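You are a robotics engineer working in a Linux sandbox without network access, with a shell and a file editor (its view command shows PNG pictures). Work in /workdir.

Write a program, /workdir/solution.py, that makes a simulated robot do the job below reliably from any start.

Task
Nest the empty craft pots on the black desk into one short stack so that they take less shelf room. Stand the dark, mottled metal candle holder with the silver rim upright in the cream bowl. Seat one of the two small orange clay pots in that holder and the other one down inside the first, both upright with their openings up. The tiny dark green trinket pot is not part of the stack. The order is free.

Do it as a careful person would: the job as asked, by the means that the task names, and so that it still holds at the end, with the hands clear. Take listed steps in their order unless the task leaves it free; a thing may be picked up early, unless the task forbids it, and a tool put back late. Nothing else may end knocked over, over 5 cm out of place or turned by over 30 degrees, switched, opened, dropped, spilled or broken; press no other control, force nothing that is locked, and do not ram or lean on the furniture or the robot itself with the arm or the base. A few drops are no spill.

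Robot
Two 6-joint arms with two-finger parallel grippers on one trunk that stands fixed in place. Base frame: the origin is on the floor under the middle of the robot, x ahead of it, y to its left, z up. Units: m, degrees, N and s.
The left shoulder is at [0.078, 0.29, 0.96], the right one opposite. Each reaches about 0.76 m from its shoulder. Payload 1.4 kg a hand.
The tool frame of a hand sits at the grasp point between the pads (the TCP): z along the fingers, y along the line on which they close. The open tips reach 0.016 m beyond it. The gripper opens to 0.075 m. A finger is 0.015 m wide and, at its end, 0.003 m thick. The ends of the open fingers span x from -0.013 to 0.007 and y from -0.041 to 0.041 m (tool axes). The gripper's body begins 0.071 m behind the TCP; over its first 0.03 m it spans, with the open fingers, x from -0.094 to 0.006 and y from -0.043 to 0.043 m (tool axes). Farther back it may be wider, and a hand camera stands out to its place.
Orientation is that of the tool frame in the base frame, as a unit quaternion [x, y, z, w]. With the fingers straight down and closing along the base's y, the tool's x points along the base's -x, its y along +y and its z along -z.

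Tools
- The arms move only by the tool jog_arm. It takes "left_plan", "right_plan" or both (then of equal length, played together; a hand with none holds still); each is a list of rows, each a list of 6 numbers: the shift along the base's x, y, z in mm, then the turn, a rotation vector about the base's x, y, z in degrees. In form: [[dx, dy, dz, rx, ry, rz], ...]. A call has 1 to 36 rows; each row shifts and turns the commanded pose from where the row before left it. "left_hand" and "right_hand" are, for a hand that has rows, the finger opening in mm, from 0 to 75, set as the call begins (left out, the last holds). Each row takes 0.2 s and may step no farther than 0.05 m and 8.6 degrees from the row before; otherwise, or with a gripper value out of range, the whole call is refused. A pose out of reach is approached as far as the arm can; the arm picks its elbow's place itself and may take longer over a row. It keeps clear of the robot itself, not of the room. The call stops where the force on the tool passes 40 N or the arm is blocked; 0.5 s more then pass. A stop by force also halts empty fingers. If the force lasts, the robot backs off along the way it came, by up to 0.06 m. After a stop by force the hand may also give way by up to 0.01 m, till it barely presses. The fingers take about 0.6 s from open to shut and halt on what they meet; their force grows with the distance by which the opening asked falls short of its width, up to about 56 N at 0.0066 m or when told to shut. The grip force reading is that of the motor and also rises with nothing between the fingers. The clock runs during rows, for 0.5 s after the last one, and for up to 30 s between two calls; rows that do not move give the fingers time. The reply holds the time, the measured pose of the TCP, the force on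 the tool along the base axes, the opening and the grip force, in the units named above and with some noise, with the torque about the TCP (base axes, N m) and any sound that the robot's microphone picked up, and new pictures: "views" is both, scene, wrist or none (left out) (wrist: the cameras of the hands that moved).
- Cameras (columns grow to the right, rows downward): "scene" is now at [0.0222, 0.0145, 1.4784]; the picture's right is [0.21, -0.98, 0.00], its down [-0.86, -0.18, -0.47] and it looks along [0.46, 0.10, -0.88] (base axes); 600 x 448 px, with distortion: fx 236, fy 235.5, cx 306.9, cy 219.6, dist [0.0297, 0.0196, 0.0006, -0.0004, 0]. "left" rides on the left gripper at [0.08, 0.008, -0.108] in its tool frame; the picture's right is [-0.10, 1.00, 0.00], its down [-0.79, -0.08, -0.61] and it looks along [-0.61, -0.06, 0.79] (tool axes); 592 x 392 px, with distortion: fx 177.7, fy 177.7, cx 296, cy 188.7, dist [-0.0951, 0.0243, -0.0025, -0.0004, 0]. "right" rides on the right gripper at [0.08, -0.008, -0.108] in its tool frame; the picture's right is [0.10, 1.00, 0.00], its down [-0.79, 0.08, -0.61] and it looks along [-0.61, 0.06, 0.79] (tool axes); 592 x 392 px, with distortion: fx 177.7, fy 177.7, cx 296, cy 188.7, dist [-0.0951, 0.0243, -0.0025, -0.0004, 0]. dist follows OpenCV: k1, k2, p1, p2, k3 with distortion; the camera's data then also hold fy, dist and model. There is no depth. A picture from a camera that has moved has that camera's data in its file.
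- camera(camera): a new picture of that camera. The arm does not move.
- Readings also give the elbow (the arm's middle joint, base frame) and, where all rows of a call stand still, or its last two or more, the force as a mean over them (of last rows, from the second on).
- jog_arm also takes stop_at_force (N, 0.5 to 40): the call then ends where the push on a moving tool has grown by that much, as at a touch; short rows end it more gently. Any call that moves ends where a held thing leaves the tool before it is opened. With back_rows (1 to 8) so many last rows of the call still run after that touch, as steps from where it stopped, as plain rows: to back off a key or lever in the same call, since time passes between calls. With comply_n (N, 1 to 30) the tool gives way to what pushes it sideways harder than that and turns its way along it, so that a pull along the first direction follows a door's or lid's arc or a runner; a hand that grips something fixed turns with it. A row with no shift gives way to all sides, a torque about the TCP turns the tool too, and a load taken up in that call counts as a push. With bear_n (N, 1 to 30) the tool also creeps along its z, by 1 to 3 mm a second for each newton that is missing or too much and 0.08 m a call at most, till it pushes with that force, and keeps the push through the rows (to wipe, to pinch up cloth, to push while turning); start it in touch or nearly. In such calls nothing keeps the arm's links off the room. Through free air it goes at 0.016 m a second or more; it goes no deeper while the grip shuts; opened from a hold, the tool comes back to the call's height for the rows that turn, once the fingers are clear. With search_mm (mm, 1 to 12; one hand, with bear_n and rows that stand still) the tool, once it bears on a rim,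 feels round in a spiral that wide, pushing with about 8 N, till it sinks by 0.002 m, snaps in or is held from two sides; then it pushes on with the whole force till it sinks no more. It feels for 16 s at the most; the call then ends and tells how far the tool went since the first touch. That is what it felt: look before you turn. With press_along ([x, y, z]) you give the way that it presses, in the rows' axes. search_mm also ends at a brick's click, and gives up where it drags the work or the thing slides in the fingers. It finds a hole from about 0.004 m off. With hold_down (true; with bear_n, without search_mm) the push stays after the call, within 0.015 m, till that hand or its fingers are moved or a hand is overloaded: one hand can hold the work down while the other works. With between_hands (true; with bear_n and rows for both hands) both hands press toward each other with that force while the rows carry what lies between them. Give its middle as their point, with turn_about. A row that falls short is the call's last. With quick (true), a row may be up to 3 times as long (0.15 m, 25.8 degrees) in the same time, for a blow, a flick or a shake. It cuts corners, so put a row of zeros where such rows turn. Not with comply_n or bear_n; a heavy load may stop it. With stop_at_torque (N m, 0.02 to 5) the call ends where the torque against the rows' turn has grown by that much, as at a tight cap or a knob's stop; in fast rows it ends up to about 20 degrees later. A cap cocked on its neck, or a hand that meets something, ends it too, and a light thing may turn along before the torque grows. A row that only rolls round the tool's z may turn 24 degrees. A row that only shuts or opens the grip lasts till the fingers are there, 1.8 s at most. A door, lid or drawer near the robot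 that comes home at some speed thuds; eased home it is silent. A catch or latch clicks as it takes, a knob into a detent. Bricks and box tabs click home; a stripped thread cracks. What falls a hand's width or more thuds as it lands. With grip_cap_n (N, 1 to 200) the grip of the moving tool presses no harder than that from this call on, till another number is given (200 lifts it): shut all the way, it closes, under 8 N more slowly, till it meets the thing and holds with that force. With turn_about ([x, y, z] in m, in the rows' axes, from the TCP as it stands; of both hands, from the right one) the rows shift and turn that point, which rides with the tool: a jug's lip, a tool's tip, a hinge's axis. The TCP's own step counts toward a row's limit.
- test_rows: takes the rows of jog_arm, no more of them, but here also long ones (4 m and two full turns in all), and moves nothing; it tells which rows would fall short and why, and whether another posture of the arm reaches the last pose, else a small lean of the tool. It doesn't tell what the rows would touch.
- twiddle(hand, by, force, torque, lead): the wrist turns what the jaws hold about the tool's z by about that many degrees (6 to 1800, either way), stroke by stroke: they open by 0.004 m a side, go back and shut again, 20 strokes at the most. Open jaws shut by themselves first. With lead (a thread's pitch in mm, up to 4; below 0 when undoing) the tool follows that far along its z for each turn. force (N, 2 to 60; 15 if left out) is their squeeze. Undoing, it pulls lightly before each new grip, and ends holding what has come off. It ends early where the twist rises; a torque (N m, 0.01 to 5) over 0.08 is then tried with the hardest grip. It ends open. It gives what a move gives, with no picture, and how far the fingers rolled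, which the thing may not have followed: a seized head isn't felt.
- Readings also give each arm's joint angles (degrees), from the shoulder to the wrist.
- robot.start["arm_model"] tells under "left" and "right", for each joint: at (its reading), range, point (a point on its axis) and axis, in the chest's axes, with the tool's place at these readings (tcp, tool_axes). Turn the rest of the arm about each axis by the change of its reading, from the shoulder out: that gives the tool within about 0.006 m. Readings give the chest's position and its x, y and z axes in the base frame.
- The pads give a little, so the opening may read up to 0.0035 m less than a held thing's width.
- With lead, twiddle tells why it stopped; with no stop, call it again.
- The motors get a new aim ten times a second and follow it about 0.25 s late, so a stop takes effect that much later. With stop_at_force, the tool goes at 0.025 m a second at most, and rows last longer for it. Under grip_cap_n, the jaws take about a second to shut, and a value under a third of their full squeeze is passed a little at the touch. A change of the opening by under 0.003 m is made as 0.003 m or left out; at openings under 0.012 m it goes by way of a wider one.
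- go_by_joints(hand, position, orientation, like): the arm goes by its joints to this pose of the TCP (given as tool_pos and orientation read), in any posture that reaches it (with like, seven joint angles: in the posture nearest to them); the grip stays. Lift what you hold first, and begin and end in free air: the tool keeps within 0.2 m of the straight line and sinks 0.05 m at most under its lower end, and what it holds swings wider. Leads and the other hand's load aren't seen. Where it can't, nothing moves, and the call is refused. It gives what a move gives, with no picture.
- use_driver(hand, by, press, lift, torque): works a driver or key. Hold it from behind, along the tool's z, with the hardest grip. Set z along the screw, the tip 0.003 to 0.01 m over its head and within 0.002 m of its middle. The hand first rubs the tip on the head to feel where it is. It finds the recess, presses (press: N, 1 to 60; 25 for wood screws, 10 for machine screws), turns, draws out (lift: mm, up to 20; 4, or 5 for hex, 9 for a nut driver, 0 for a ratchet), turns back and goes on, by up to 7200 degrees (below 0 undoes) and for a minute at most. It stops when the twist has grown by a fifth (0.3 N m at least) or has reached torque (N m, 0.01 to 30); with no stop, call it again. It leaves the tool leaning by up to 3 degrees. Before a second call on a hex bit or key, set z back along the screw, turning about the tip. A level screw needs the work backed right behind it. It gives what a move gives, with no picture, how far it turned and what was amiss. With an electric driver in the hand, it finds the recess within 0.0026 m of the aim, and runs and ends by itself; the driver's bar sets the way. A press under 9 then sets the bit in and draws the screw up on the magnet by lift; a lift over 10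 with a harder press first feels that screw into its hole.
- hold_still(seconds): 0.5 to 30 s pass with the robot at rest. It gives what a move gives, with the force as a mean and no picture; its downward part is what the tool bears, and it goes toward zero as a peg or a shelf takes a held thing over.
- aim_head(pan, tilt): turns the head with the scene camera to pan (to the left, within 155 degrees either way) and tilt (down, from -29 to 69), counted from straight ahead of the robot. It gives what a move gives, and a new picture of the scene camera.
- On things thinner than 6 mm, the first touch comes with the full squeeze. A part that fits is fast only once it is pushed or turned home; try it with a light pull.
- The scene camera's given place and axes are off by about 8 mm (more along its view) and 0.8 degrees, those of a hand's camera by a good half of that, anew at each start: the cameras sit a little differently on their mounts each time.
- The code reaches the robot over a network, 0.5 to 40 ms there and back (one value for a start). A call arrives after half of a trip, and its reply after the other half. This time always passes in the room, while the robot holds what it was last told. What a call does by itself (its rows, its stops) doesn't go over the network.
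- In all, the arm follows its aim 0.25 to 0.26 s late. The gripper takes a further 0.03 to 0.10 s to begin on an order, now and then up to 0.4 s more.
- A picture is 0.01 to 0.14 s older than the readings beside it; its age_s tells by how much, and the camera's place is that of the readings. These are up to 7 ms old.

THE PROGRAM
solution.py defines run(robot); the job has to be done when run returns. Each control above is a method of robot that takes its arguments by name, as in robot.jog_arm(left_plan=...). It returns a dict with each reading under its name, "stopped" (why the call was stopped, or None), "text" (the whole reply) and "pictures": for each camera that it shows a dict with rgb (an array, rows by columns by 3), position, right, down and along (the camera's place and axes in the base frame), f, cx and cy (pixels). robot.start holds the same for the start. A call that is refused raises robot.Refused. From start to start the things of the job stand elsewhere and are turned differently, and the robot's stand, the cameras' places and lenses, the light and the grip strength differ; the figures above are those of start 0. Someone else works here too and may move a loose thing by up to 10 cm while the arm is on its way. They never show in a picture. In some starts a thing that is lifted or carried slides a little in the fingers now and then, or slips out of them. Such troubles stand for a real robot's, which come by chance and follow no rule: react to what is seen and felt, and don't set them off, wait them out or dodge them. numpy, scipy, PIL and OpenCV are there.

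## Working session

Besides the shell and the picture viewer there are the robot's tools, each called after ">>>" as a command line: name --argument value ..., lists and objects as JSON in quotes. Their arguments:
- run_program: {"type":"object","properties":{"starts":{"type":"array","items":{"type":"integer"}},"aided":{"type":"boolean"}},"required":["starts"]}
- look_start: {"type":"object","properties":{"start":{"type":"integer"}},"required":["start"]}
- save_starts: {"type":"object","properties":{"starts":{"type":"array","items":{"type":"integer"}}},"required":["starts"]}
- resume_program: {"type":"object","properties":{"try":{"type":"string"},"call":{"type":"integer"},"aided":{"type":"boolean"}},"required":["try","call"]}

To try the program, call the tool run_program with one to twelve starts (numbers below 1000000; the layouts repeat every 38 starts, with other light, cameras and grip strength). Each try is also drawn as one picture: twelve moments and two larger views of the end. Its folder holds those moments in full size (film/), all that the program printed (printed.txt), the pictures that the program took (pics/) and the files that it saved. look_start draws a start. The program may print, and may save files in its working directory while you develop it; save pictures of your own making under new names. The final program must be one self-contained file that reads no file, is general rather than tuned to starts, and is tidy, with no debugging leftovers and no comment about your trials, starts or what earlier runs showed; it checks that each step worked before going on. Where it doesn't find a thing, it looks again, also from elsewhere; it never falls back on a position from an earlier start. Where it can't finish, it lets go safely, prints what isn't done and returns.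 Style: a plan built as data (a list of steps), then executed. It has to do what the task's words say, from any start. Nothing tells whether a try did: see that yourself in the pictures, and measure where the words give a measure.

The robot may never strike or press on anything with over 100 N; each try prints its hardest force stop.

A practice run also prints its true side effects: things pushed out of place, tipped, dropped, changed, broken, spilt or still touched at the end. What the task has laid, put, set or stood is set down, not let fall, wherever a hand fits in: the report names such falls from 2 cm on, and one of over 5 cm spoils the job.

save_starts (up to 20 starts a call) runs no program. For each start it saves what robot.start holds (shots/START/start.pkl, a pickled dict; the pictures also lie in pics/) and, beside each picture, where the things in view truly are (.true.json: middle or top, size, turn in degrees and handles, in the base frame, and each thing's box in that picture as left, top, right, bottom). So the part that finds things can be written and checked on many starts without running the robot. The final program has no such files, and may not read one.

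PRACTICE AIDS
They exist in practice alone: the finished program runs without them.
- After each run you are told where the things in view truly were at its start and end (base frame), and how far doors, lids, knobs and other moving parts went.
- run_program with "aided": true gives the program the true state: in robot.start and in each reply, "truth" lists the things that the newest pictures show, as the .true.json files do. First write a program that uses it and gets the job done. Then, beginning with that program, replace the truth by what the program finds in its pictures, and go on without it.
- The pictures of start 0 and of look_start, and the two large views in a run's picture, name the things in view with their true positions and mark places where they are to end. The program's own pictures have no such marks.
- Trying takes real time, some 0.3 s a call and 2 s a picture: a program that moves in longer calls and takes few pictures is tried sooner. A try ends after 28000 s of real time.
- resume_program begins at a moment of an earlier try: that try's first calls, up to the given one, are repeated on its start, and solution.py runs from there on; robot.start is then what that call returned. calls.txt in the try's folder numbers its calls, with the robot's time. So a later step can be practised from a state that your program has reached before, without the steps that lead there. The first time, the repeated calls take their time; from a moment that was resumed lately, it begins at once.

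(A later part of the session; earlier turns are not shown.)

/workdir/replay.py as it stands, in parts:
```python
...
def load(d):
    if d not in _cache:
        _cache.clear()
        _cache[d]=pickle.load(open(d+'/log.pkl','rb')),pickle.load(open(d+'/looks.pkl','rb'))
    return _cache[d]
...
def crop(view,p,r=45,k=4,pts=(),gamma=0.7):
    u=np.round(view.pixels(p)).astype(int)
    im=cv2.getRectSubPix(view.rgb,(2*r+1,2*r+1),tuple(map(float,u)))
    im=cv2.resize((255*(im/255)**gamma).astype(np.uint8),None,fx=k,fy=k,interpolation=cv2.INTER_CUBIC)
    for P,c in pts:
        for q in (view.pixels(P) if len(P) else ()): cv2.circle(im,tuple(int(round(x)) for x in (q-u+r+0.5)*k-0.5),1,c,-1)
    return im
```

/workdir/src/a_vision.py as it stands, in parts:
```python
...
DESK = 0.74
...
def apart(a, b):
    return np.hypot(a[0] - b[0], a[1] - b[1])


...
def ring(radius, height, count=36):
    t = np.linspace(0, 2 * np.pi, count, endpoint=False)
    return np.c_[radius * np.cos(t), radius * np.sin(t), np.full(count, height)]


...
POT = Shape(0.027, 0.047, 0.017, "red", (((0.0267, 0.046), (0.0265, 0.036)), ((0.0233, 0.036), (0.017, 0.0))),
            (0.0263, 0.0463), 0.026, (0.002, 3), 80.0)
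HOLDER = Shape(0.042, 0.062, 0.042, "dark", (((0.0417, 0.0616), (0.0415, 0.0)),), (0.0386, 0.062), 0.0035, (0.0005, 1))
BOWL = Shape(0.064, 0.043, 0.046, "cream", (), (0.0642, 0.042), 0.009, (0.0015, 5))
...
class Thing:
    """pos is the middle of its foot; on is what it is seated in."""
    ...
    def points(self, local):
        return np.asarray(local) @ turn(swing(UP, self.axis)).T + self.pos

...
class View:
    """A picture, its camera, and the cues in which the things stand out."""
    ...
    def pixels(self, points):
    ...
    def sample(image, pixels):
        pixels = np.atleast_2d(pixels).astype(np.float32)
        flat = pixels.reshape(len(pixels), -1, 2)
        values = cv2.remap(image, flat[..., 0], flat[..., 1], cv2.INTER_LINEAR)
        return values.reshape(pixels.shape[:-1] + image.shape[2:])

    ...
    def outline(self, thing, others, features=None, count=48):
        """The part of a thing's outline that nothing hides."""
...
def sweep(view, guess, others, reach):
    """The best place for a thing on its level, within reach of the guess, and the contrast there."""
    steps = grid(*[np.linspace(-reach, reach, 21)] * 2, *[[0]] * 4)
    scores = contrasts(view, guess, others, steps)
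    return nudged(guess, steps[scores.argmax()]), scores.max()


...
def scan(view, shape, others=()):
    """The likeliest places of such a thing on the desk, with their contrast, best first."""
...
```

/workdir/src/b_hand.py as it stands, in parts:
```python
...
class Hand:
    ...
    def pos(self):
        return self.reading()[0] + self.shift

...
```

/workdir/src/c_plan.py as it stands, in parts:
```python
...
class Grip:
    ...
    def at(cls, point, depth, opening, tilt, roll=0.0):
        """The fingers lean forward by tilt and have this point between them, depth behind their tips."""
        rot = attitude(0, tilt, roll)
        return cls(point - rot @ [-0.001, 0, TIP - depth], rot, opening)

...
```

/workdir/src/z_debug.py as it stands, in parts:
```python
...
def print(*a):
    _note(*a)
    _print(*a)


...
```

View /workdir/runs/045_start252/film.png

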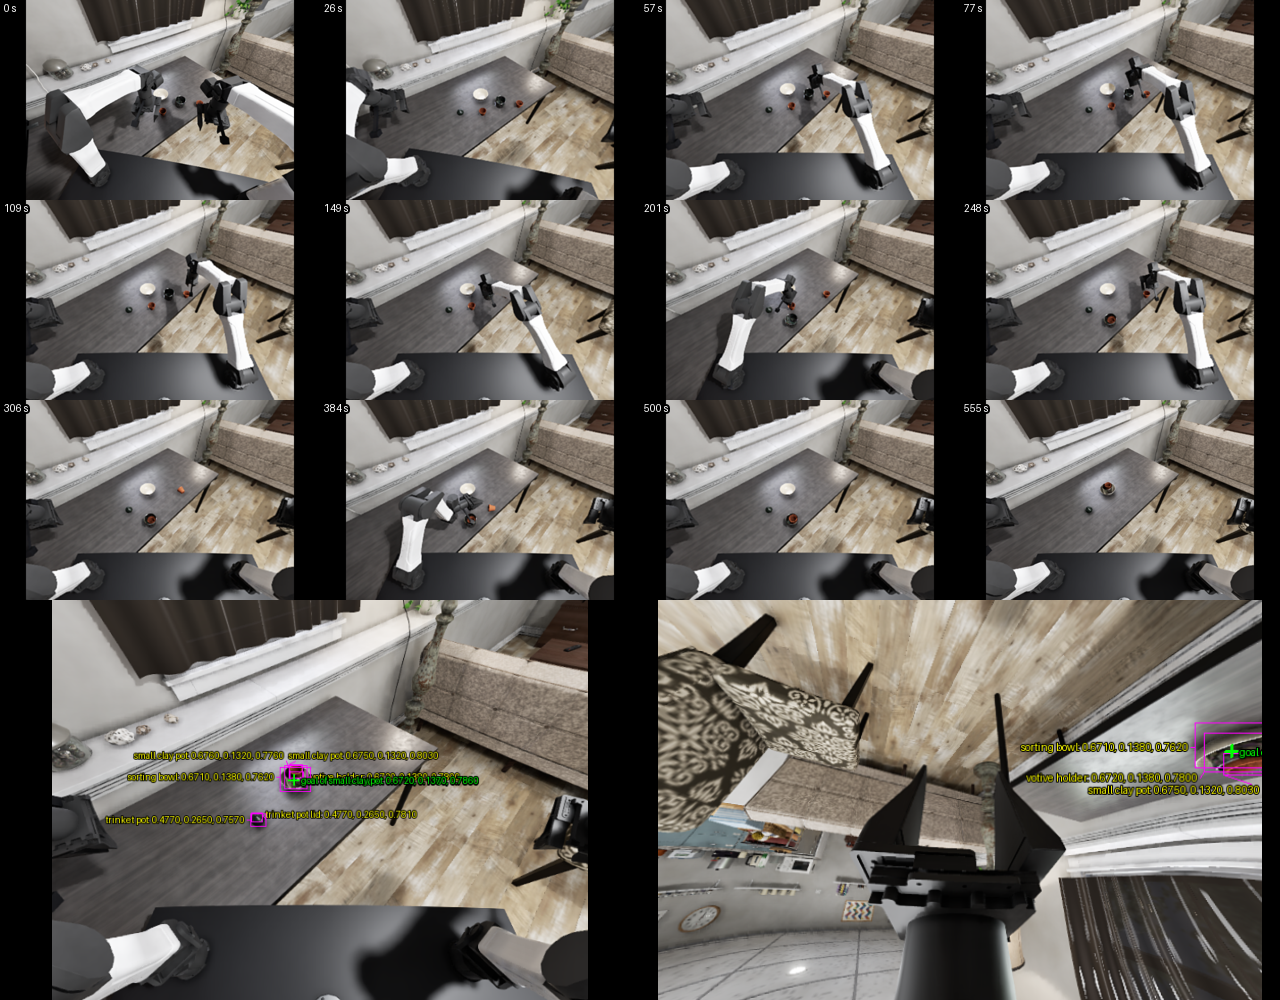

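>>> run_program --starts '[307,308,314,315,278,317,284,323,289,264,265,266]'

```text
start 307: the program ran to its end; ended at 412 s after 229 calls; force stops 0; side effects: none; picture: runs/046_start307/film.png
truly, at the start (base frame, m): votive holder middle [0.82, -0.186, 0.771], turned -154.0 degrees; sorting bowl middle [0.684, -0.001, 0.762], turned 141.0 degrees; small clay pot middle [0.605, -0.156, 0.763], turned -22.0 degrees; small clay pot middle [0.637, 0.136, 0.763], turned -99.0 degrees; trinket pot lid middle [0.629, 0.262, 0.781], turned -45.0 degrees; trinket pot middle [0.629, 0.262, 0.757], turned -45.0 degrees
truly, at the end (base frame, m): votive holder middle [0.684, -0.001, 0.78], turned -121.0 degrees; sorting bowl middle [0.684, -0.001, 0.762], turned 141.0 degrees; small clay pot middle [0.684, -0.004, 0.802], turned 1.0 degrees; small clay pot middle [0.685, -0.004, 0.776], turned -103.0 degrees
Setback: the pot is not where it was
Done: both pots are nested in the holder, and the holder stands in the bowl.

start 308: the program ran to its end; ended at 678 s after 244 calls; force stops 0; side effects: none; picture: runs/046_start308/film.png
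truly, at the start (base frame, m): votive holder middle [0.728, -0.128, 0.771], turned -119.0 degrees; sorting bowl middle [0.755, 0.174, 0.762], turned 138.0 degrees; small clay pot middle [0.564, 0.061, 0.763], turned 118.0 degrees; small clay pot middle [0.441, 0.177, 0.763], turned -24.0 degrees; trinket pot lid middle [0.546, 0.404, 0.781], turned -45.0 degrees; trinket pot middle [0.546, 0.404, 0.757], turned -45.0 degrees
truly, at the end (base frame, m): votive holder middle [0.371, 0.017, 0.771], turned -88.0 degrees; sorting bowl middle [0.755, 0.174, 0.762], turned 138.0 degrees; small clay pot middle [0.564, 0.061, 0.763], turned 118.0 degrees; small clay pot middle [0.428, 0.079, 0.763], turned -22.0 degrees; trinket pot lid middle [0.546, 0.404, 0.781], turned -45.0 degrees; trinket pot middle [0.546, 0.404, 0.757], turned -45.0 degrees
Setback: the pot is not where it was
Not done: the stack is unfinished, because not all of its things are to be seen

start 314: the program ran to its end; ended at 280 s after 173 calls; force stops 0; side effects: none; picture: runs/046_start314/film.png
truly, at the start (base frame, m): votive holder middle [0.767, -0.022, 0.771], turned 58.0 degrees; sorting bowl middle [0.753, 0.193, 0.762], turned 138.0 degrees; small clay pot middle [0.636, 0.021, 0.763], turned 133.0 degrees; small clay pot middle [0.617, 0.223, 0.763], turned -125.0 degrees
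truly, at the end (base frame, m): votive holder middle [0.754, 0.194, 0.78], turned 113.0 degrees; sorting bowl middle [0.754, 0.194, 0.762], turned 137.0 degrees; small clay pot middle [0.759, 0.203, 0.802], turned 165.0 degrees; small clay pot middle [0.759, 0.203, 0.776], turned -118.0 degrees; trinket pot lid middle [0.617, 0.405, 0.781], turned -45.0 degrees; trinket pot middle [0.617, 0.405, 0.757], turned -45.0 degrees
Done: both pots are nested in the holder, and the holder stands in the bowl.

start 315: the program ran to its end; ended at 243 s after 155 calls; force stops 0; side effects: none; picture: runs/046_start315/film.png
truly, at the start (base frame, m): votive holder middle [0.724, -0.008, 0.771], turned 158.0 degrees; sorting bowl middle [0.551, 0.195, 0.762], turned 127.0 degrees; small clay pot middle [0.54, -0.017, 0.763], turned 15.0 degrees; small clay pot middle [0.401, 0.345, 0.763], turned 114.0 degrees; trinket pot lid middle [0.474, 0.488, 0.781], turned -45.0 degrees; trinket pot middle [0.474, 0.488, 0.757], turned -45.0 degrees
truly, at the end (base frame, m): votive holder middle [0.55, 0.194, 0.78], turned 179.0 degrees; sorting bowl middle [0.551, 0.195, 0.762], turned 127.0 degrees; small clay pot middle [0.551, 0.192, 0.802], turned 46.0 degrees; small clay pot middle [0.55, 0.191, 0.776], turned 108.0 degrees; trinket pot lid middle [0.474, 0.488, 0.781], turned -45.0 degrees; trinket pot middle [0.474, 0.488, 0.757], turned -45.0 degrees
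Done: both pots are nested in the holder, and the holder stands in the bowl.

start 278: the program ran to its end; ended at 367 s after 229 calls; force stops 0; side effects: none; picture: runs/046_start278/film.png
truly, at the start (base frame, m): votive holder middle [0.803, -0.16, 0.771], turned -71.0 degrees; sorting bowl middle [0.706, 0.074, 0.762], turned 103.0 degrees; small clay pot middle [0.66, -0.126, 0.763], turned 97.0 degrees; small clay pot middle [0.598, -0.011, 0.763], turned -139.0 degrees; trinket pot lid middle [0.613, 0.207, 0.781], turned -45.0 degrees; trinket pot middle [0.613, 0.207, 0.757], turned -45.0 degrees
truly, at the end (base frame, m): votive holder middle [0.708, 0.074, 0.78], turned 0.0 degrees; sorting bowl middle [0.706, 0.074, 0.762], turned 103.0 degrees; small clay pot middle [0.71, 0.067, 0.776], turned 143.0 degrees; small clay pot middle [0.708, 0.067, 0.802], turned -162.0 degrees
Done: both pots are nested in the holder, and the holder stands in the bowl.

start 317: the program ran to its end; ended at 266 s after 172 calls; force stops 0; side effects: none; picture: runs/046_start317/film.png
truly, at the start (base frame, m): votive holder middle [0.718, -0.04, 0.771], turned -153.0 degrees; sorting bowl middle [0.598, 0.324, 0.762], turned 139.0 degrees; small clay pot middle [0.423, -0.011, 0.763], turned 6.0 degrees; small clay pot middle [0.39, 0.309, 0.763], turned 50.0 degrees; trinket pot lid middle [0.46, 0.431, 0.781], turned -45.0 degrees; trinket pot middle [0.46, 0.431, 0.757], turned -45.0 degrees
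truly, at the end (base frame, m): votive holder middle [0.598, 0.324, 0.78], turned -83.0 degrees; sorting bowl middle [0.598, 0.324, 0.762], turned 139.0 degrees; small clay pot middle [0.602, 0.321, 0.776], turned 57.0 degrees; small clay pot middle [0.602, 0.32, 0.802], turned 53.0 degrees; trinket pot lid middle [0.46, 0.431, 0.781], turned -45.0 degrees; trinket pot middle [0.46, 0.431, 0.757], turned -45.0 degrees
Done: both pots are nested in the holder, and the holder stands in the bowl.

start 284: the program ran to its end; ended at 411 s after 230 calls; force stops 0; side effects: none; picture: runs/046_start284/film.png
truly, at the start (base frame, m): votive holder middle [0.78, -0.193, 0.771], turned -55.0 degrees; sorting bowl middle [0.676, 0.144, 0.762], turned 44.0 degrees; small clay pot middle [0.605, -0.068, 0.763], turned -28.0 degrees; small clay pot middle [0.528, 0.008, 0.763], turned 67.0 degrees; trinket pot lid middle [0.571, 0.25, 0.781], turned -45.0 degrees; trinket pot middle [0.571, 0.25, 0.757], turned -45.0 degrees
truly, at the end (base frame, m): votive holder middle [0.677, 0.143, 0.78], turned 2.0 degrees; sorting bowl middle [0.676, 0.144, 0.762], turned 44.0 degrees; small clay pot middle [0.672, 0.154, 0.803], turned 70.0 degrees; small clay pot middle [0.672, 0.153, 0.775], turned 92.0 degrees; trinket pot lid middle [0.571, 0.25, 0.781], turned -45.0 degrees
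Setback: the pot is not where it was
Done: both pots are nested in the holder, and the holder stands in the bowl.

start 323: the program ran to its end; ended at 314 s after 194 calls; force stops 0; side effects: none; picture: runs/046_start323/film.png
truly, at the start (base frame, m): votive holder middle [0.806, -0.137, 0.771], turned 166.0 degrees; sorting bowl middle [0.743, 0.191, 0.762], turned 172.0 degrees; small clay pot middle [0.582, -0.067, 0.763], turned 158.0 degrees; small clay pot middle [0.547, 0.057, 0.763], turned 115.0 degrees; trinket pot lid middle [0.568, 0.357, 0.781], turned -45.0 degrees; trinket pot middle [0.568, 0.357, 0.757], turned -45.0 degrees
truly, at the end (base frame, m): votive holder middle [0.744, 0.191, 0.78], turned -100.0 degrees; sorting bowl middle [0.743, 0.191, 0.762], turned 172.0 degrees; small clay pot middle [0.745, 0.186, 0.802], turned -125.0 degrees; small clay pot middle [0.745, 0.187, 0.776], turned 166.0 degrees; trinket pot lid middle [0.568, 0.357, 0.781], turned -45.0 degrees; trinket pot middle [0.568, 0.357, 0.757], turned -45.0 degrees
Done: both pots are nested in the holder, and the holder stands in the bowl.

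start 289: the program ran to its end; ended at 252 s after 163 calls; force stops 0; side effects: none; picture: runs/046_start289/film.png
truly, at the start (base frame, m): votive holder middle [0.484, -0.293, 0.771], turned 81.0 degrees; sorting bowl middle [0.655, -0.043, 0.762], turned -105.0 degrees; small clay pot middle [0.468, -0.169, 0.763], turned 112.0 degrees; small clay pot middle [0.599, 0.125, 0.763], turned 180.0 degrees
truly, at the end (base frame, m): votive holder middle [0.657, -0.042, 0.78], turned 112.0 degrees; sorting bowl middle [0.657, -0.042, 0.762], turned -105.0 degrees; small clay pot middle [0.659, -0.052, 0.776], turned 132.0 degrees; small clay pot middle [0.659, -0.052, 0.802], turned 137.0 degrees
truly, parts that move: printer head clean button slides from 0 (shut) to 3 (open) mm: -0 at the start, -0 to -0 on the way, -0 at the end; printer ink door turns from 0 (shut) to 90 (open) degrees: -0 at the start, -0 to -0 on the way, -0 at the end
Done: both pots are nested in the holder, and the holder stands in the bowl.

start 264: the program ran to its end; ended at 1332 s after 638 calls; force stops 0; side effects: none; picture: runs/046_start264/film.png
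truly, at the start (base frame, m): votive holder middle [0.501, -0.191, 0.771], turned -9.0 degrees; sorting bowl middle [0.712, -0.118, 0.762], turned 178.0 degrees; small clay pot middle [0.402, 0.027, 0.763], turned 113.0 degrees; small clay pot middle [0.452, 0.165, 0.763], turned 54.0 degrees; trinket pot lid middle [0.696, 0.2, 0.781], turned -90.0 degrees
truly, at the end (base frame, m): votive holder middle [0.704, -0.128, 0.78], turned 37.0 degrees; sorting bowl middle [0.705, -0.127, 0.762], turned -172.0 degrees; small clay pot middle [0.71, -0.134, 0.776], turned 118.0 degrees; small clay pot middle [0.711, -0.132, 0.802], turned 54.0 degrees
Setback: the pot does not go down
Setback: the stack is not in order
Setback: the stack is not in order
Setback: the stack is not in order
Setback: the stack is not in order
Setback: the stack is not in order
Setback: the stack is not in order
Setback: the stack is not in order
Setback: the stack is not in order
Setback: the stack is not in order
Setback: the stack is not in order
Setback: the stack is not in order
Setback: the pot is not seen in its place
Setback: the stack is not in order
Setback: no arm can get at everything
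Setback: no arm can get at everything
Not done: the first pot is not upright in the holder; the second pot is not upright in the first

start 265: the program ran to its end; ended at 306 s after 189 calls; force stops 0; side effects: none; picture: runs/046_start265/film.png
truly, at the start (base frame, m): votive holder middle [0.608, -0.201, 0.771], turned -3.0 degrees; sorting bowl middle [0.709, 0.04, 0.762], turned -1.0 degrees; small clay pot middle [0.47, -0.219, 0.763], turned -101.0 degrees; small clay pot middle [0.566, 0.074, 0.763], turned 32.0 degrees
truly, at the end (base frame, m): votive holder middle [0.71, 0.041, 0.78], turned 58.0 degrees; sorting bowl middle [0.709, 0.04, 0.762], turned -1.0 degrees; small clay pot middle [0.716, 0.037, 0.776], turned -46.0 degrees; small clay pot middle [0.715, 0.036, 0.804], turned 49.0 degrees
Setback: the stack is not in order
Done: both pots are nested in the holder, and the holder stands in the bowl.

start 266: the program ran to its end; ended at 363 s after 230 calls; force stops 0; side effects: none; picture: runs/046_start266/film.png
truly, at the start (base frame, m): votive holder middle [0.665, -0.056, 0.771], turned 109.0 degrees; sorting bowl middle [0.539, 0.188, 0.762], turned -6.0 degrees; small clay pot middle [0.542, -0.031, 0.763], turned 15.0 degrees; small clay pot middle [0.378, 0.333, 0.763], turned 70.0 degrees; trinket pot lid middle [0.444, 0.447, 0.781], turned -45.0 degrees; trinket pot middle [0.444, 0.447, 0.757], turned -45.0 degrees
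truly, at the end (base frame, m): votive holder middle [0.554, 0.195, 0.78], turned 63.0 degrees; sorting bowl middle [0.557, 0.193, 0.762], turned 18.0 degrees; small clay pot middle [0.564, 0.188, 0.801], turned -102.0 degrees; small clay pot middle [0.561, 0.19, 0.775], turned -100.0 degrees; trinket pot lid middle [0.444, 0.447, 0.781], turned -45.0 degrees; trinket pot middle [0.444, 0.447, 0.757], turned -45.0 degrees
Setback: stopped in row 6 (left hand): the held thing left the tool; the commanded pose is now the measured one
Done: both pots are nested in the holder, and the holder stands in the bowl.
```

View /workdir/runs/046_start308/film.png

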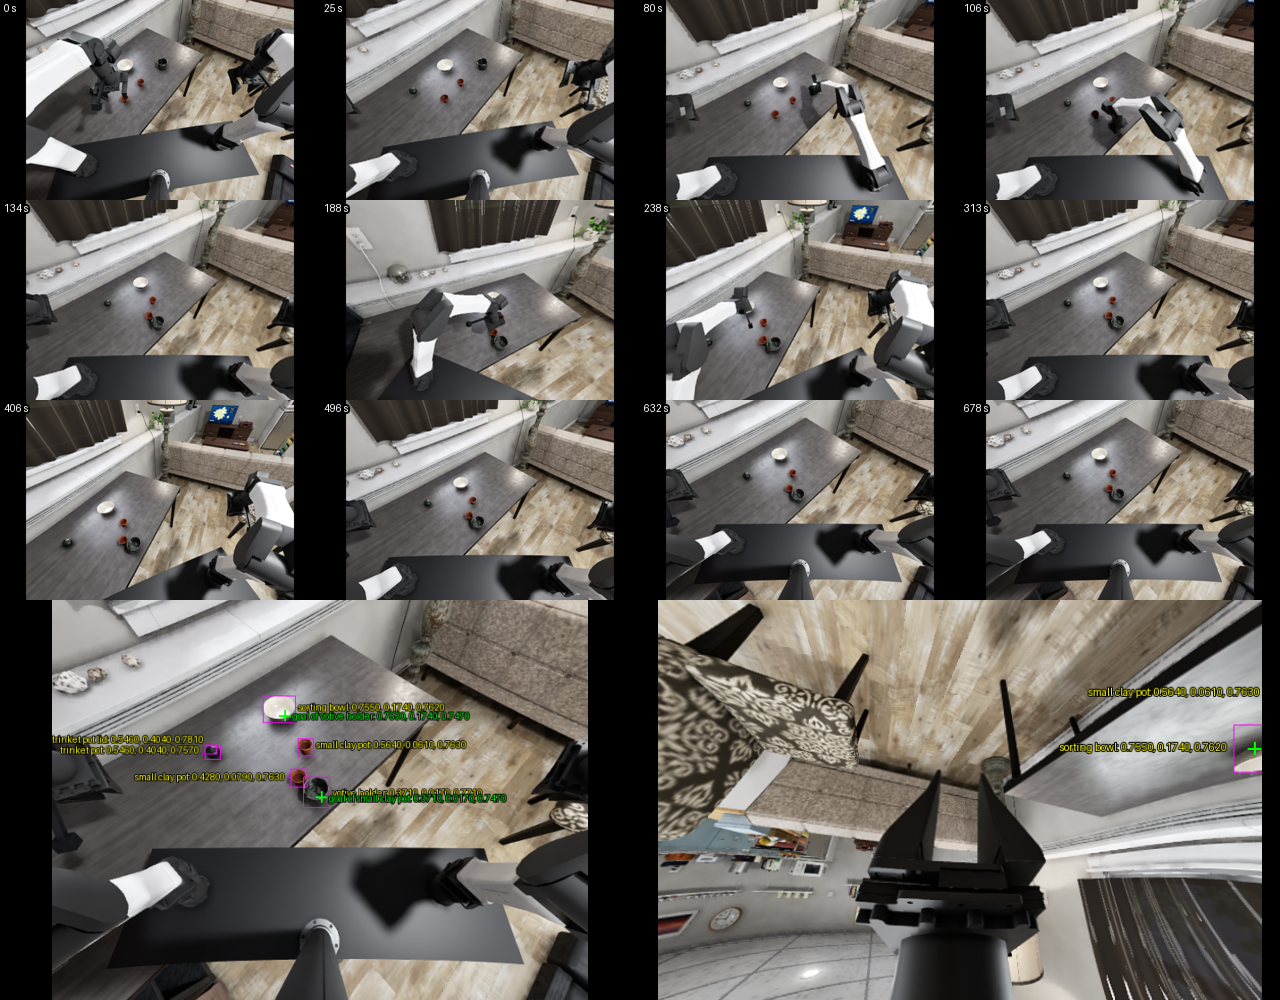

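View /workdir/runs/046_start264/film.png

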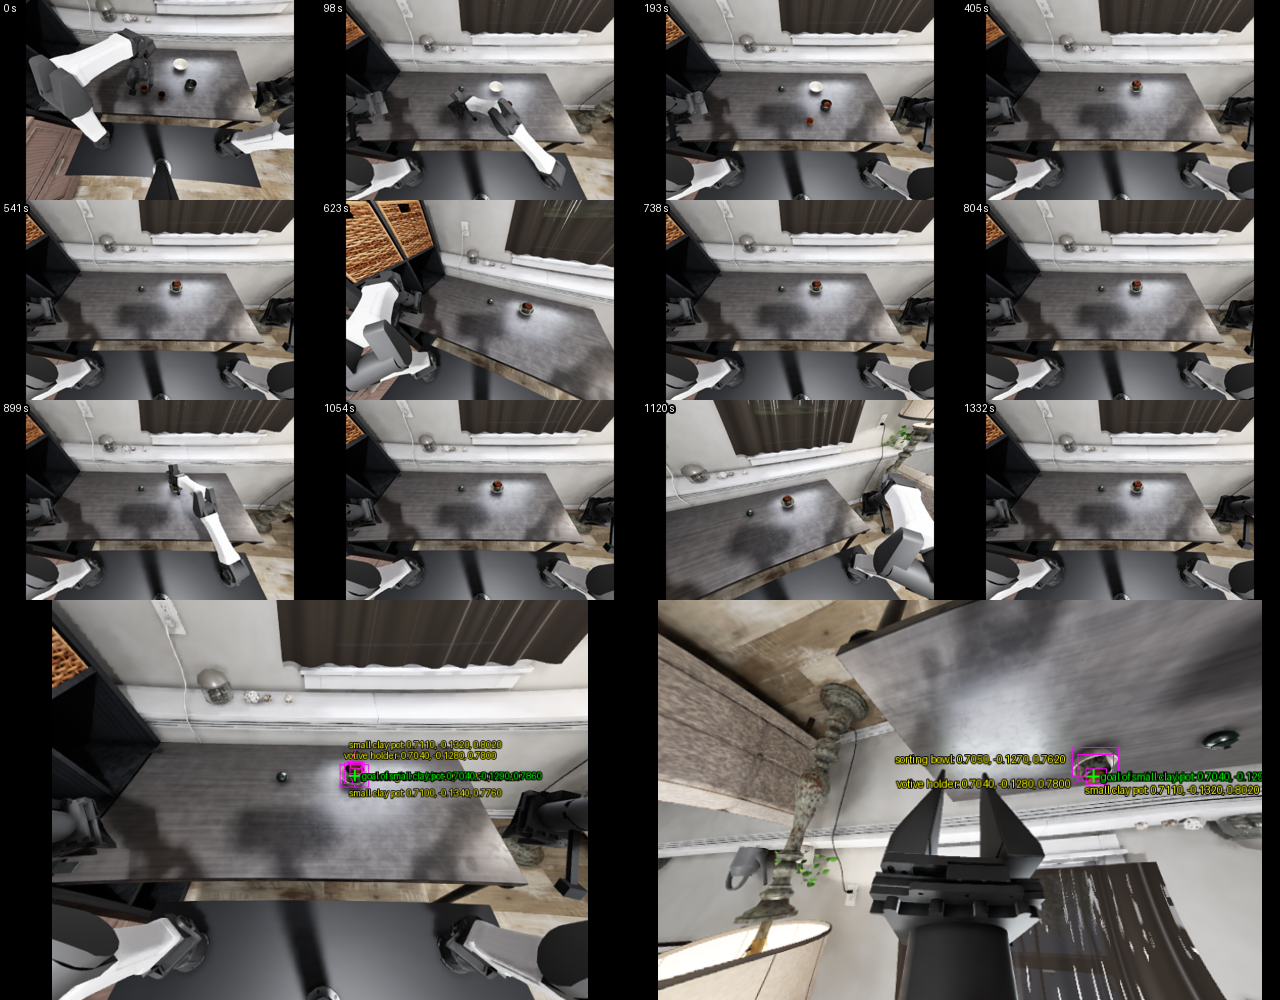

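```bash
cd /workdir; ls runs/046_start308/pics | grep png | tr '\n' ' '; echo; ls runs/046_start264/pics | grep scene.png | tr '\n' ' '; ls runs/046_start265/pics | grep scene.png | tr '\n' ' '; cat runs/046_start308/pics/$(ls runs/046_start308/pics | grep scene.json | head -1); cat replay.py | head -40
```

```text
000_left.png 000_right.png 000_scene.png 004_left.png 006_left.png 012_right.png 014_right.png 017_scene.png 020_right.png 023_right.png 026_right.png 031_right.png 041_right.png 044_right.png 051_right.png 059_right.png 064_right.png 070_left.png 074_left.png 075_left.png 080_scene.png 082_left.png 083_left.png 086_left.png 088_left.png 092_left.png 096_right.png 098_scene.png 100_left.png 101_left.png 104_left.png 106_left.png 110_left.png 114_right.png 116_scene.png 118_left.png 119_left.png 121_left.png 124_left.png 128_left.png 131_right.png 134_scene.png 136_left.png 137_left.png 139_left.png 142_left.png 146_left.png 149_right.png 151_scene.png 153_left.png 154_left.png 156_left.png 158_left.png 162_left.png 165_right.png 167_scene.png 169_left.png 170_left.png 172_left.png 174_left.png 178_left.png 181_right.png 183_scene.png 185_left.png 186_left.png 188_left.png 190_left.png 194_left.png 197_right.png 199_scene.png 201_left.png 202_left.png 204_left.png 206_left.png 210_left.png 213_right.png 215_scene.png 217_left.png 218_left.png 220_left.png 222_left.png 226_left.png 229_right.png 231_scene.png 233_left.png 234_left.png 236_left.png 238_left.png 242_left.png 245_right.png 247_scene.png 249_left.png 250_left.png 252_left.png 254_left.png 257_left.png 261_right.png 263_scene.png 265_left.png 266_left.png 268_left.png 270_left.png 273_left.png 277_right.png 
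000_scene.png 017_scene.png 165_scene.png 269_scene.png 270_scene.png 282_scene.png 287_scene.png 288_scene.png 300_scene.png 312_scene.png 324_scene.png 329_scene.png 330_scene.png 342_scene.png 347_scene.png 348_scene.png 360_scene.png 365_scene.png 366_scene.png 377_scene.png 382_scene.png 383_scene.png 394_scene.png 399_scene.png 400_scene.png 411_scene.png 416_scene.png 417_scene.png 422_scene.png 423_scene.png 434_scene.png 439_scene.png 440_scene.png 451_scene.png 456_scene.png 457_scene.png 541_scene.png 591_scene.png 592_scene.png 603_scene.png 614_scene.png 642_scene.png 662_scene.png 000_scene.png 017_scene.png 202_scene.png 203_scene.png 216_scene.png 221_scene.png {"position": [0.0243, -0.0105, 1.4797], "right": [-0.1474, -0.9891, 0.0], "down": [-0.862, 0.1285, -0.4904], "along": [0.4851, -0.0723, -0.8715], "f": 258.1, "cx": 306.9, "cy": 219.6, "fy": 257.6, "dist": [0.0297, 0.0196, 0.0006, -0.0004, 0], "model": "radial", "age_s": 0.03}import pickle,glob,sys,numpy as np
exec(''.join(open(f'/workdir/src/{f}.py').read() for f in ('a_vision','b_hand','c_plan','d_job')))
np.set_printoptions(precision=1, suppress=True, linewidth=200)
SH={'pot':POT,'holder':HOLDER,'bowl':BOWL,'trinket':TRINKET}
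NAMES={POT: "small clay pot", HOLDER: "votive holder", BOWL: "sorting bowl"}
_cache={}
class Fake:
    def __init__(s,start,reply): s.start,s.r=start,reply
    def jog_arm(s,**k): return s.r
def load(d):
    if d not in _cache:
        _cache.clear()
        _cache[d]=pickle.load(open(d+'/log.pkl','rb')),pickle.load(open(d+'/looks.pkl','rb'))
    return _cache[d]
def state(d,i):
    (start,log),looks=load(d); s=looks[i]
    reply=log[s['call']][2]
    h=Hand(Fake(start,reply),s['side']); h.reply=reply
    for k in ('shift','twist','mount','doubt','seen_from'): setattr(h,k,s[k])
    things=[Thing(n,SH[n.split()[-1]],p.copy(),a.copy()) for n,p,a,_ in s['things']]
    for t,x in zip(things,s['things']): t.on=None if x[3] is None else things[x[3]]
    if s['load'] is not None:
        h.load=things[s['load']]; h.held=replace(h.load,pos=s['held'][0].copy(),axis=s['held'][1].copy())
        if s.get('planned'): h.planned=Grip(*s['planned'])
    return h,things,None if s['target'] is None else things[s['target']],s['span'],reply
def truth(reply,t,bias=0):
    T=[x for x in reply.get('truth',[]) if x['name']==NAMES.get(t.shape)]
    return min(T,key=lambda x:np.linalg.norm((x['centre']-t.middle+bias)*[1,1,2])) if T else None
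def count(d): return len(load(d)[1])
def crop(view,p,r=45,k=4,pts=(),gamma=0.7):
    u=np.round(view.pixels(p)).astype(int)
    im=cv2.getRectSubPix(view.rgb,(2*r+1,2*r+1),tuple(map(float,u)))
    im=cv2.resize((255*(im/255)**gamma).astype(np.uint8),None,fx=k,fy=k,interpolation=cv2.INTER_CUBIC)
    for P,c in pts:
        for q in (view.pixels(P) if len(P) else ()): cv2.circle(im,tuple(int(round(x)) for x in (q-u+r+0.5)*k-0.5),1,c,-1)
    return im
```

```bash
cd /workdir && cat > t44.py <<'EOF'
import json,sys,pickle,numpy as np,glob
from PIL import Image
exec(''.join(open(f'/workdir/src/{f}.py').read() for f in ('a_vision','b_hand','c_plan','d_job')))
np.set_printoptions(precision=3,suppress=True)
def view(p):
    d=json.load(open(p+'.json'));d['rgb']=np.array(Image.open(p+'.png').convert('RGB'));return View(d)
if __name__=='__main__':
  run=sys.argv[1]
  for n in sys.argv[2:]:
    v=view(f'runs/{run}/pics/{n}_scene')
    f=lambda L,k=3:[(np.round(t.pos[:2]*1000).astype(int).tolist(),round(float(s),2)) for t,s in L[:k]]
    H=scan(v,HOLDER);print(n,'holder',f(H));print('   bowl',f(scan(v,BOWL)));print('   pot',f(scan(v,POT),4))
EOF
python3 t44.py 046_start264 165 269 270 282 287 662; python3 t44.py 046_start265 202 203 216 221;  python3 t44.py 046_start308 080 098
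python3 - <<'EOF'
from PIL import Image
ims=[Image.open(f'/workdir/runs/046_start264/pics/{n}_scene.png').crop((280,130,400,230)).resize((480,400),Image.BICUBIC) for n in ('269','282')]+[Image.open(f'/workdir/runs/046_start265/pics/202_scene.png').crop((240,130,360,230)).resize((480,400),Image.BICUBIC)]
W=Image.new('RGB',(1440,400));[W.paste(i,(480*k,0)) for k,i in enumerate(ims)];W.save('/workdir/v/a.png')
EOF
```

```text
165 holder [([530, -180], 0.99), ([625, -95], 0.82), ([450, -155], 0.72)]
   bowl [([730, -115], 1.0), ([545, -75], 0.6), ([755, -375], 0.55)]
   pot [([385, -45], 1.0), ([535, -190], 0.96), ([275, 560], 0.28), ([275, 470], 0.14)]
269 holder [([745, -120], 0.94), ([650, -100], 0.87), ([660, 195], 0.61)]
   bowl [([755, -80], 0.74), ([725, -320], 0.54), ([755, -200], 0.53)]
   pot [([780, -130], 0.98), ([275, 565], 0.25), ([850, -140], 0.23), ([745, -100], 0.17)]
270 holder [([745, -120], 0.94), ([650, -100], 0.87), ([660, 190], 0.62)]
   bowl [([760, -85], 0.76), ([750, -370], 0.55), ([705, 5], 0.52)]
   pot [([780, -130], 0.98), ([275, 550], 0.24), ([850, -140], 0.22), ([745, -100], 0.2)]
282 holder [([740, -115], 0.95), ([645, -95], 0.85), ([685, 195], 0.57)]
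   bowl [([755, -80], 0.76), ([715, -295], 0.53), ([555, -50], 0.51)]
   pot [([770, -125], 0.99), ([270, 570], 0.22), ([250, 420], 0.17), ([885, 175], 0.11)]
287 holder [([745, -120], 0.94), ([650, -100], 0.85), ([660, 190], 0.59)]
   bowl [([760, -85], 0.73), ([755, -380], 0.54), ([560, -55], 0.52)]
   pot [([775, -130], 0.97), ([275, 565], 0.26), ([850, -140], 0.18), ([250, 405], 0.14)]
662 holder [([740, -125], 0.96), ([645, -110], 0.8), ([690, 185], 0.63)]
   bowl [([755, -165], 0.74), ([730, -335], 0.53), ([560, -65], 0.5)]
   pot [([770, -135], 0.99), ([275, 565], 0.26), ([275, 480], 0.13), ([250, 395], 0.11)]
202 holder [([740, 50], 0.93), ([635, 50], 0.79), ([680, 210], 0.68)]
   bowl [([715, 60], 0.76), ([265, 465], 0.53), ([525, -475], 0.53)]
   pot [([770, 50], 0.99), ([395, -475], 0.35), ([520, -520], 0.32), ([315, -270], 0.28)]
203 holder [([740, 50], 0.93), ([635, 50], 0.79), ([680, 210], 0.66)]
   bowl [([715, 60], 0.74), ([815, -280], 0.53), ([270, 460], 0.51)]
   pot [([770, 50], 0.99), ([400, -475], 0.35), ([520, -525], 0.3), ([315, -265], 0.26)]
216 holder [([740, 50], 0.93), ([430, -500], 0.83), ([640, 55], 0.79)]
   bowl [([710, 50], 0.74), ([485, -500], 0.56), ([270, 490], 0.54)]
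   pot [([765, 45], 0.98), ([300, 510], 0.31), ([395, -465], 0.26), ([520, -495], 0.25)]
221 holder [([735, 50], 0.95), ([635, 50], 0.75), ([680, 205], 0.66)]
   bowl [([715, 60], 0.71), ([520, -475], 0.57), ([815, -260], 0.51)]
   pot [([770, 50], 0.99), ([395, -475], 0.34), ([515, -510], 0.3), ([315, -270], 0.27)]
080 holder [([660, 170], 0.85), ([830, -595], 0.74), ([900, -535], 0.74)]
   bowl [([770, 195], 1.0), ([855, -520], 0.74), ([850, -340], 0.61)]
   pot [([440, 100], 0.99), ([575, 80], 0.99), ([850, -565], 0.3), ([485, -220], 0.29)]
098 holder [([655, 165], 0.81), ([835, -580], 0.75), ([895, -520], 0.73)]
   bowl [([760, 195], 1.0), ([890, -465], 0.73), ([675, 310], 0.64)]
   pot [([430, 100], 1.0), ([570, 80], 0.99), ([850, -545], 0.29), ([680, -415], 0.26)]
```

View /workdir/v/a.png

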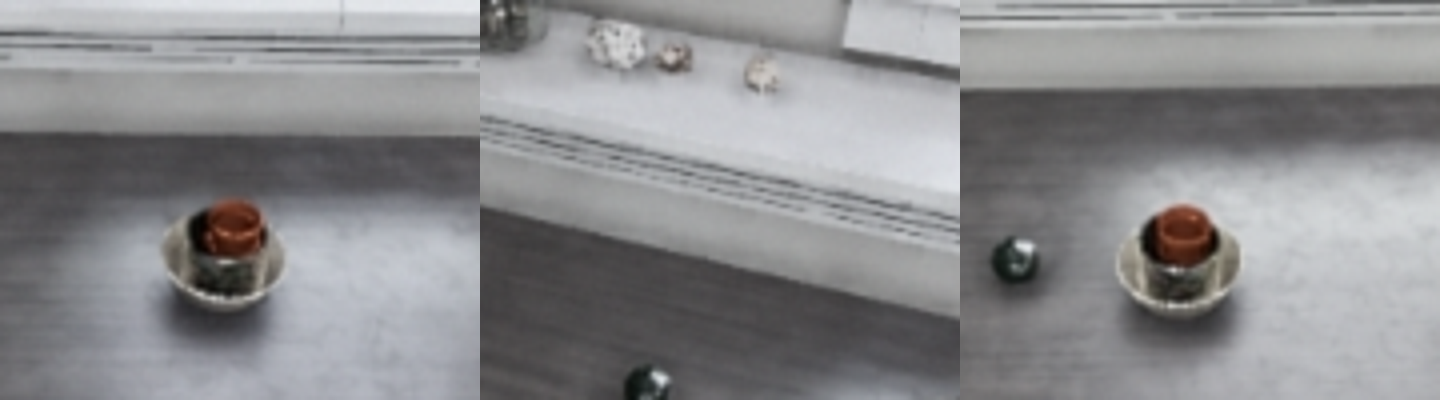

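```bash
cd /workdir && cat > t45.py <<'EOF'
from t44 import *
def draw(v,t,im,c,k,o):
    for u in v.pixels(t.points(v.outline(t,[]).points)): cv2.circle(im,tuple(int(round(x)) for x in (u-o+0.5)*k-0.5),1,c,-1)
ims=[]
for run,n,p in (('046_start308','080',(0.385,0.035)),('046_start308','098',(0.38,0.035)),('046_start308','116',(0.38,0.035)),('046_start308','134',(0.38,0.035))):
    v=view(f'runs/{run}/pics/{n}_scene')
    t,s=sweep(v,Thing('',HOLDER,np.r_[p,DESK]),(),0.03);print(n,t.pos,s,[(np.round(t.pos[:2]*1000).astype(int).tolist(),round(float(s),2)) for t,s in scan(v,HOLDER)[:9]])
    o=np.round(v.pixels(t.middle)).astype(int)-40
    im=cv2.resize((255*(v.rgb[o[1]:o[1]+80,o[0]:o[0]+80]/255)**0.7).astype(np.uint8),None,fx=5,fy=5,interpolation=cv2.INTER_CUBIC);draw(v,t,im,(0,255,0),5,o);ims.append(im)
Image.fromarray(np.hstack(ims)).save('v/a.png')
for run,ns in (('046_start264',('269','270','282','287','662')),('046_start265',('202','203','216','221'))):
  for n in ns:
    v=view(f'runs/{run}/pics/{n}_scene')
    h=scan(v,HOLDER)[0][0]
    b,s=sweep(v,replace(h,shape=BOWL),[h,Thing("",POT,h.at(0.04))],0.025);B=scan(v,BOWL)[0]
    print(run,n,h.pos[:2],'beneath',b.pos[:2],round(s,2),'scan',B[0].pos[:2],round(B[1],2),'apart',round(apart(B[0].pos,h.pos),3))
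EOF
python3 t45.py
```

```text
080 [0.382 0.032 0.74 ] 0.5070284 [([660, 170], 0.85), ([830, -595], 0.74), ([900, -535], 0.74), ([420, 105], 0.73), ([550, 80], 0.73), ([950, -340], 0.7), ([510, 405], 0.59), ([285, -180], 0.53), ([625, -370], 0.5)]
098 [0.377 0.032 0.74 ] 0.5807104 [([655, 165], 0.81), ([835, -580], 0.75), ([895, -520], 0.73), ([545, 85], 0.72), ([410, 105], 0.67), ([505, 405], 0.65), ([945, -330], 0.65), ([835, 600], 0.5), ([835, 310], 0.5)]
116 [0.386 0.032 0.74 ] 0.6008648 [([670, 165], 0.83), ([915, -560], 0.78), ([555, 70], 0.66), ([390, 30], 0.57), ([850, -600], 0.56), ([290, -200], 0.55), ([520, 390], 0.53), ([420, 105], 0.53), ([580, -320], 0.52)]
134 [0.383 0.032 0.74 ] 0.71738154 [([660, 170], 0.84), ([875, -530], 0.75), ([940, -340], 0.73), ([810, -590], 0.71), ([550, 80], 0.68), ([385, 30], 0.66), ([420, 105], 0.66), ([510, 405], 0.63), ([270, -185], 0.57)]
046_start264 269 [ 0.745 -0.12 ] beneath [ 0.725 -0.103] 0.72 scan [ 0.755 -0.08 ] 0.74 apart 0.041
046_start264 270 [ 0.745 -0.12 ] beneath [ 0.725 -0.103] 0.69 scan [ 0.76  -0.085] 0.76 apart 0.038
046_start264 282 [ 0.74  -0.115] beneath [ 0.748 -0.105] 0.62 scan [ 0.755 -0.08 ] 0.76 apart 0.038
046_start264 287 [ 0.745 -0.12 ] beneath [ 0.725 -0.105] 0.69 scan [ 0.76  -0.085] 0.73 apart 0.038
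046_start264 662 [ 0.74  -0.125] beneath [ 0.718 -0.113] 0.62 scan [ 0.755 -0.165] 0.74 apart 0.043
046_start265 202 [0.74 0.05] beneath [0.715 0.06 ] 0.78 scan [0.715 0.06 ] 0.76 apart 0.027
046_start265 203 [0.74 0.05] beneath [0.715 0.06 ] 0.79 scan [0.715 0.06 ] 0.74 apart 0.027
046_start265 216 [0.74 0.05] beneath [0.718 0.057] 0.71 scan [0.71 0.05] 0.74 apart 0.03
046_start265 221 [0.735 0.05 ] beneath [0.715 0.06 ] 0.76 scan [0.715 0.06 ] 0.71 apart 0.022
```

View /workdir/v/a.png

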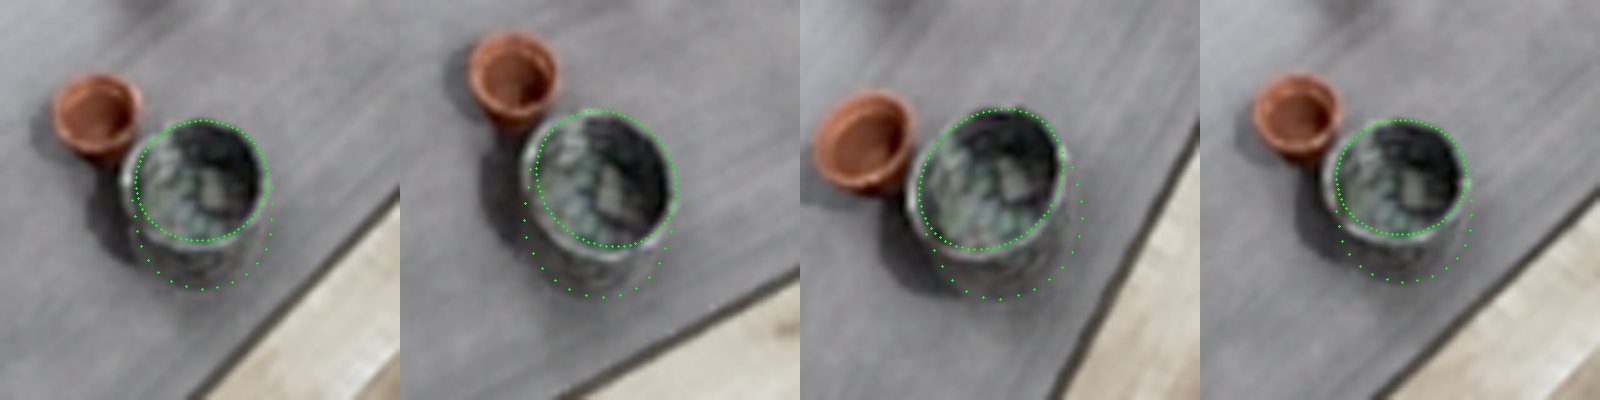

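```bash
cd /workdir && cat getheads.py; ls -la heads.pkl; ls shots | wc -l; grep -l heads.pkl t*.py; free -m | head -2
```

```text
import pickle,glob,os
out=pickle.load(open('heads.pkl','rb')) if os.path.exists('heads.pkl') else {}
for f in sorted(glob.glob('runs/*/log.pkl')):
    if any(k[0]==f for k in out): continue
    x=pickle.load(open(f,'rb'))
    if len(x)!=2: continue
    start,log=x
    hs=[(i,r) for i,(n,k,r) in enumerate(log) if n=='aim_head' and 'truth' in r and k['tilt']==52]
    for i,r in (hs[:1]+hs[1:][-1:]): out[(f,i)]=(r['pictures']['scene'],r['truth'])
pickle.dump(out,open('heads.pkl','wb'));print(len(out))
-rw-r--r-- 1 agent agent 58151823 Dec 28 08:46 heads.pkl
38
t17.py
t18.py
t21.py
t22.py
t23.py
t28.py
               total        used        free      shared  buff/cache   available
Mem:            3984         348        3460          13         419        3636
```

```bash
cd /workdir && cat > getheads2.py <<'EOF'
import pickle,glob,numpy as np
out={}
for f in sorted(glob.glob('runs/*/log.pkl')):
    try: x=pickle.load(open(f,'rb'))
    except Exception: continue
    if len(x)!=2: continue
    start,log=x; s=f.split('_start')[1].split('/')[0]
    for i,(n,k,r) in enumerate(log):
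        if n=='aim_head' and 'truth' in r:
            H=[t for t in r['truth'] if 'holder' in t['name']]
            if not H: continue
            npots=sum(np.hypot(*(np.array(t['centre'])-H[0]['centre'])[:2])<0.03 for t in r['truth'] if 'clay' in t['name'])
            key=(s,tuple(np.round(np.array(H[0]['centre'][:2])/0.04).astype(int)),int(npots),k['pan'],k['tilt'])
            if key not in out: out[key]=(f,i,r['pictures']['scene'],r['truth'])
pickle.dump(out,open('heads2.pkl','wb'));print(len(out))
EOF
timeout 500 python3 getheads2.py; ls -la heads2.pkl
```

```text
194
-rw-r--r-- 1 agent agent 156698447 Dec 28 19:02 heads2.pkl
```

```bash
cd /workdir && cat > t46.py <<'EOF'
from t44 import *
D=pickle.load(open('heads2.pkl','rb'))
items=[(k,View(p),[t for t in T if 'holder' in t['name']][0],T) for k,(f,i,p,T) in list(D.items())[:0]]
def gen():
    for k,(f,i,p,T) in D.items():
        yield k,View(p),[t for t in T if 'holder' in t['name']][0]
    for n in ('080','098','116','134'): yield ('308',n),view(f'runs/046_start308/pics/{n}_scene'),dict(centre=[0.371,0.017,0.771],tilt=0)
    for n in ('269','282'): yield ('264',n),view(f'runs/046_start264/pics/{n}_scene'),dict(centre=[0.712,-0.118,0.78],tilt=0)
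out=[]
for k,v,H in gen():
    g=-v.cues['dark']
    dog=np.abs(g-cv2.GaussianBlur(g,(0,0),1.5))
    def feats(t,s):
        inner=t.points(np.vstack([ring(r,0.062) for r in (0.01,0.02,0.028)]))
        body=t.points(np.vstack([ring(r,h) for r in (0.01,0.02,0.03) for h in (0.02,0.04,0.062)]))
        out_=t.points(np.vstack([ring(r,0.03) for r in (0.075,0.085)]))
        rim=[v.sample(g,v.pixels(t.points(ring(r,0.062)))).ravel() for r in (0.033,0.0405,0.048)]
        S=lambda im,p:v.sample(im,v.pixels(p)).ravel()
        return [s,np.median(S(dog,inner)),np.mean(S(dog,body)),np.median(S(dog,body)),np.median(S(dog,out_)),np.median(S(g,out_))-np.median(S(g,body)),np.mean(np.tanh((2*rim[1]-rim[0]-rim[2])/0.2)),np.mean(S(v.cues['red'],body))]
    C=scan(v,HOLDER)[:10]
    c=np.r_[H['centre'][:2],DESK]
    tr,ts=sweep(v,Thing('',HOLDER,c+[0.012,0.01,0]),(),0.03)
    out.append((k,H['tilt'],c,(tr.pos,feats(tr,ts)),[(t.pos,feats(t,s)) for t,s in C]))
pickle.dump(out,open('cands.pkl','wb'))
EOF
timeout 570 python3 t46.py; python3 - <<'EOF'
import pickle,numpy as np
np.set_printoptions(precision=3,suppress=True,linewidth=200)
O=pickle.load(open('/workdir/cands.pkl','rb'))
T=np.array([o[3][1] for o in O if o[1]<10]);F=np.array([f for o in O for p,f in o[4] if np.hypot(*(p-o[2])[:2])>0.07 and f[0]>0.6])
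print(len(T),len(F))
for j,n in enumerate('score inner bodymean bodymed outer dark rim red'.split()):
    print(n,np.percentile(T[:,j],[0,2,10,50,90,100]),np.percentile(F[:,j],[0,10,50,75,90,98,100]))
EOF
```

```text
197 762
score [0.52  0.601 0.719 0.917 0.993 0.999] [0.6   0.623 0.697 0.747 0.793 0.836 0.865]
inner [0.048 0.059 0.069 0.089 0.124 0.167] [0.012 0.032 0.072 0.09  0.11  0.135 0.155]
bodymean [0.089 0.09  0.099 0.129 0.162 0.188] [0.018 0.034 0.063 0.083 0.1   0.118 0.144]
bodymed [0.065 0.07  0.077 0.101 0.143 0.177] [0.01  0.018 0.041 0.053 0.071 0.095 0.134]
outer [0.007 0.009 0.011 0.018 0.035 0.062] [0.007 0.01  0.015 0.031 0.052 0.077 0.102]
dark [0.248 0.455 0.611 1.026 1.293 1.723] [-0.103  0.315  0.528  0.651  0.796  0.982  1.297]
rim [-0.415 -0.262  0.036  0.708  0.981  0.999] [-0.264  0.057  0.274  0.364  0.441  0.554  0.629]
red [0.    0.001 0.002 0.009 0.596 0.757] [0.    0.001 0.115 0.181 0.416 0.484 0.619]
```

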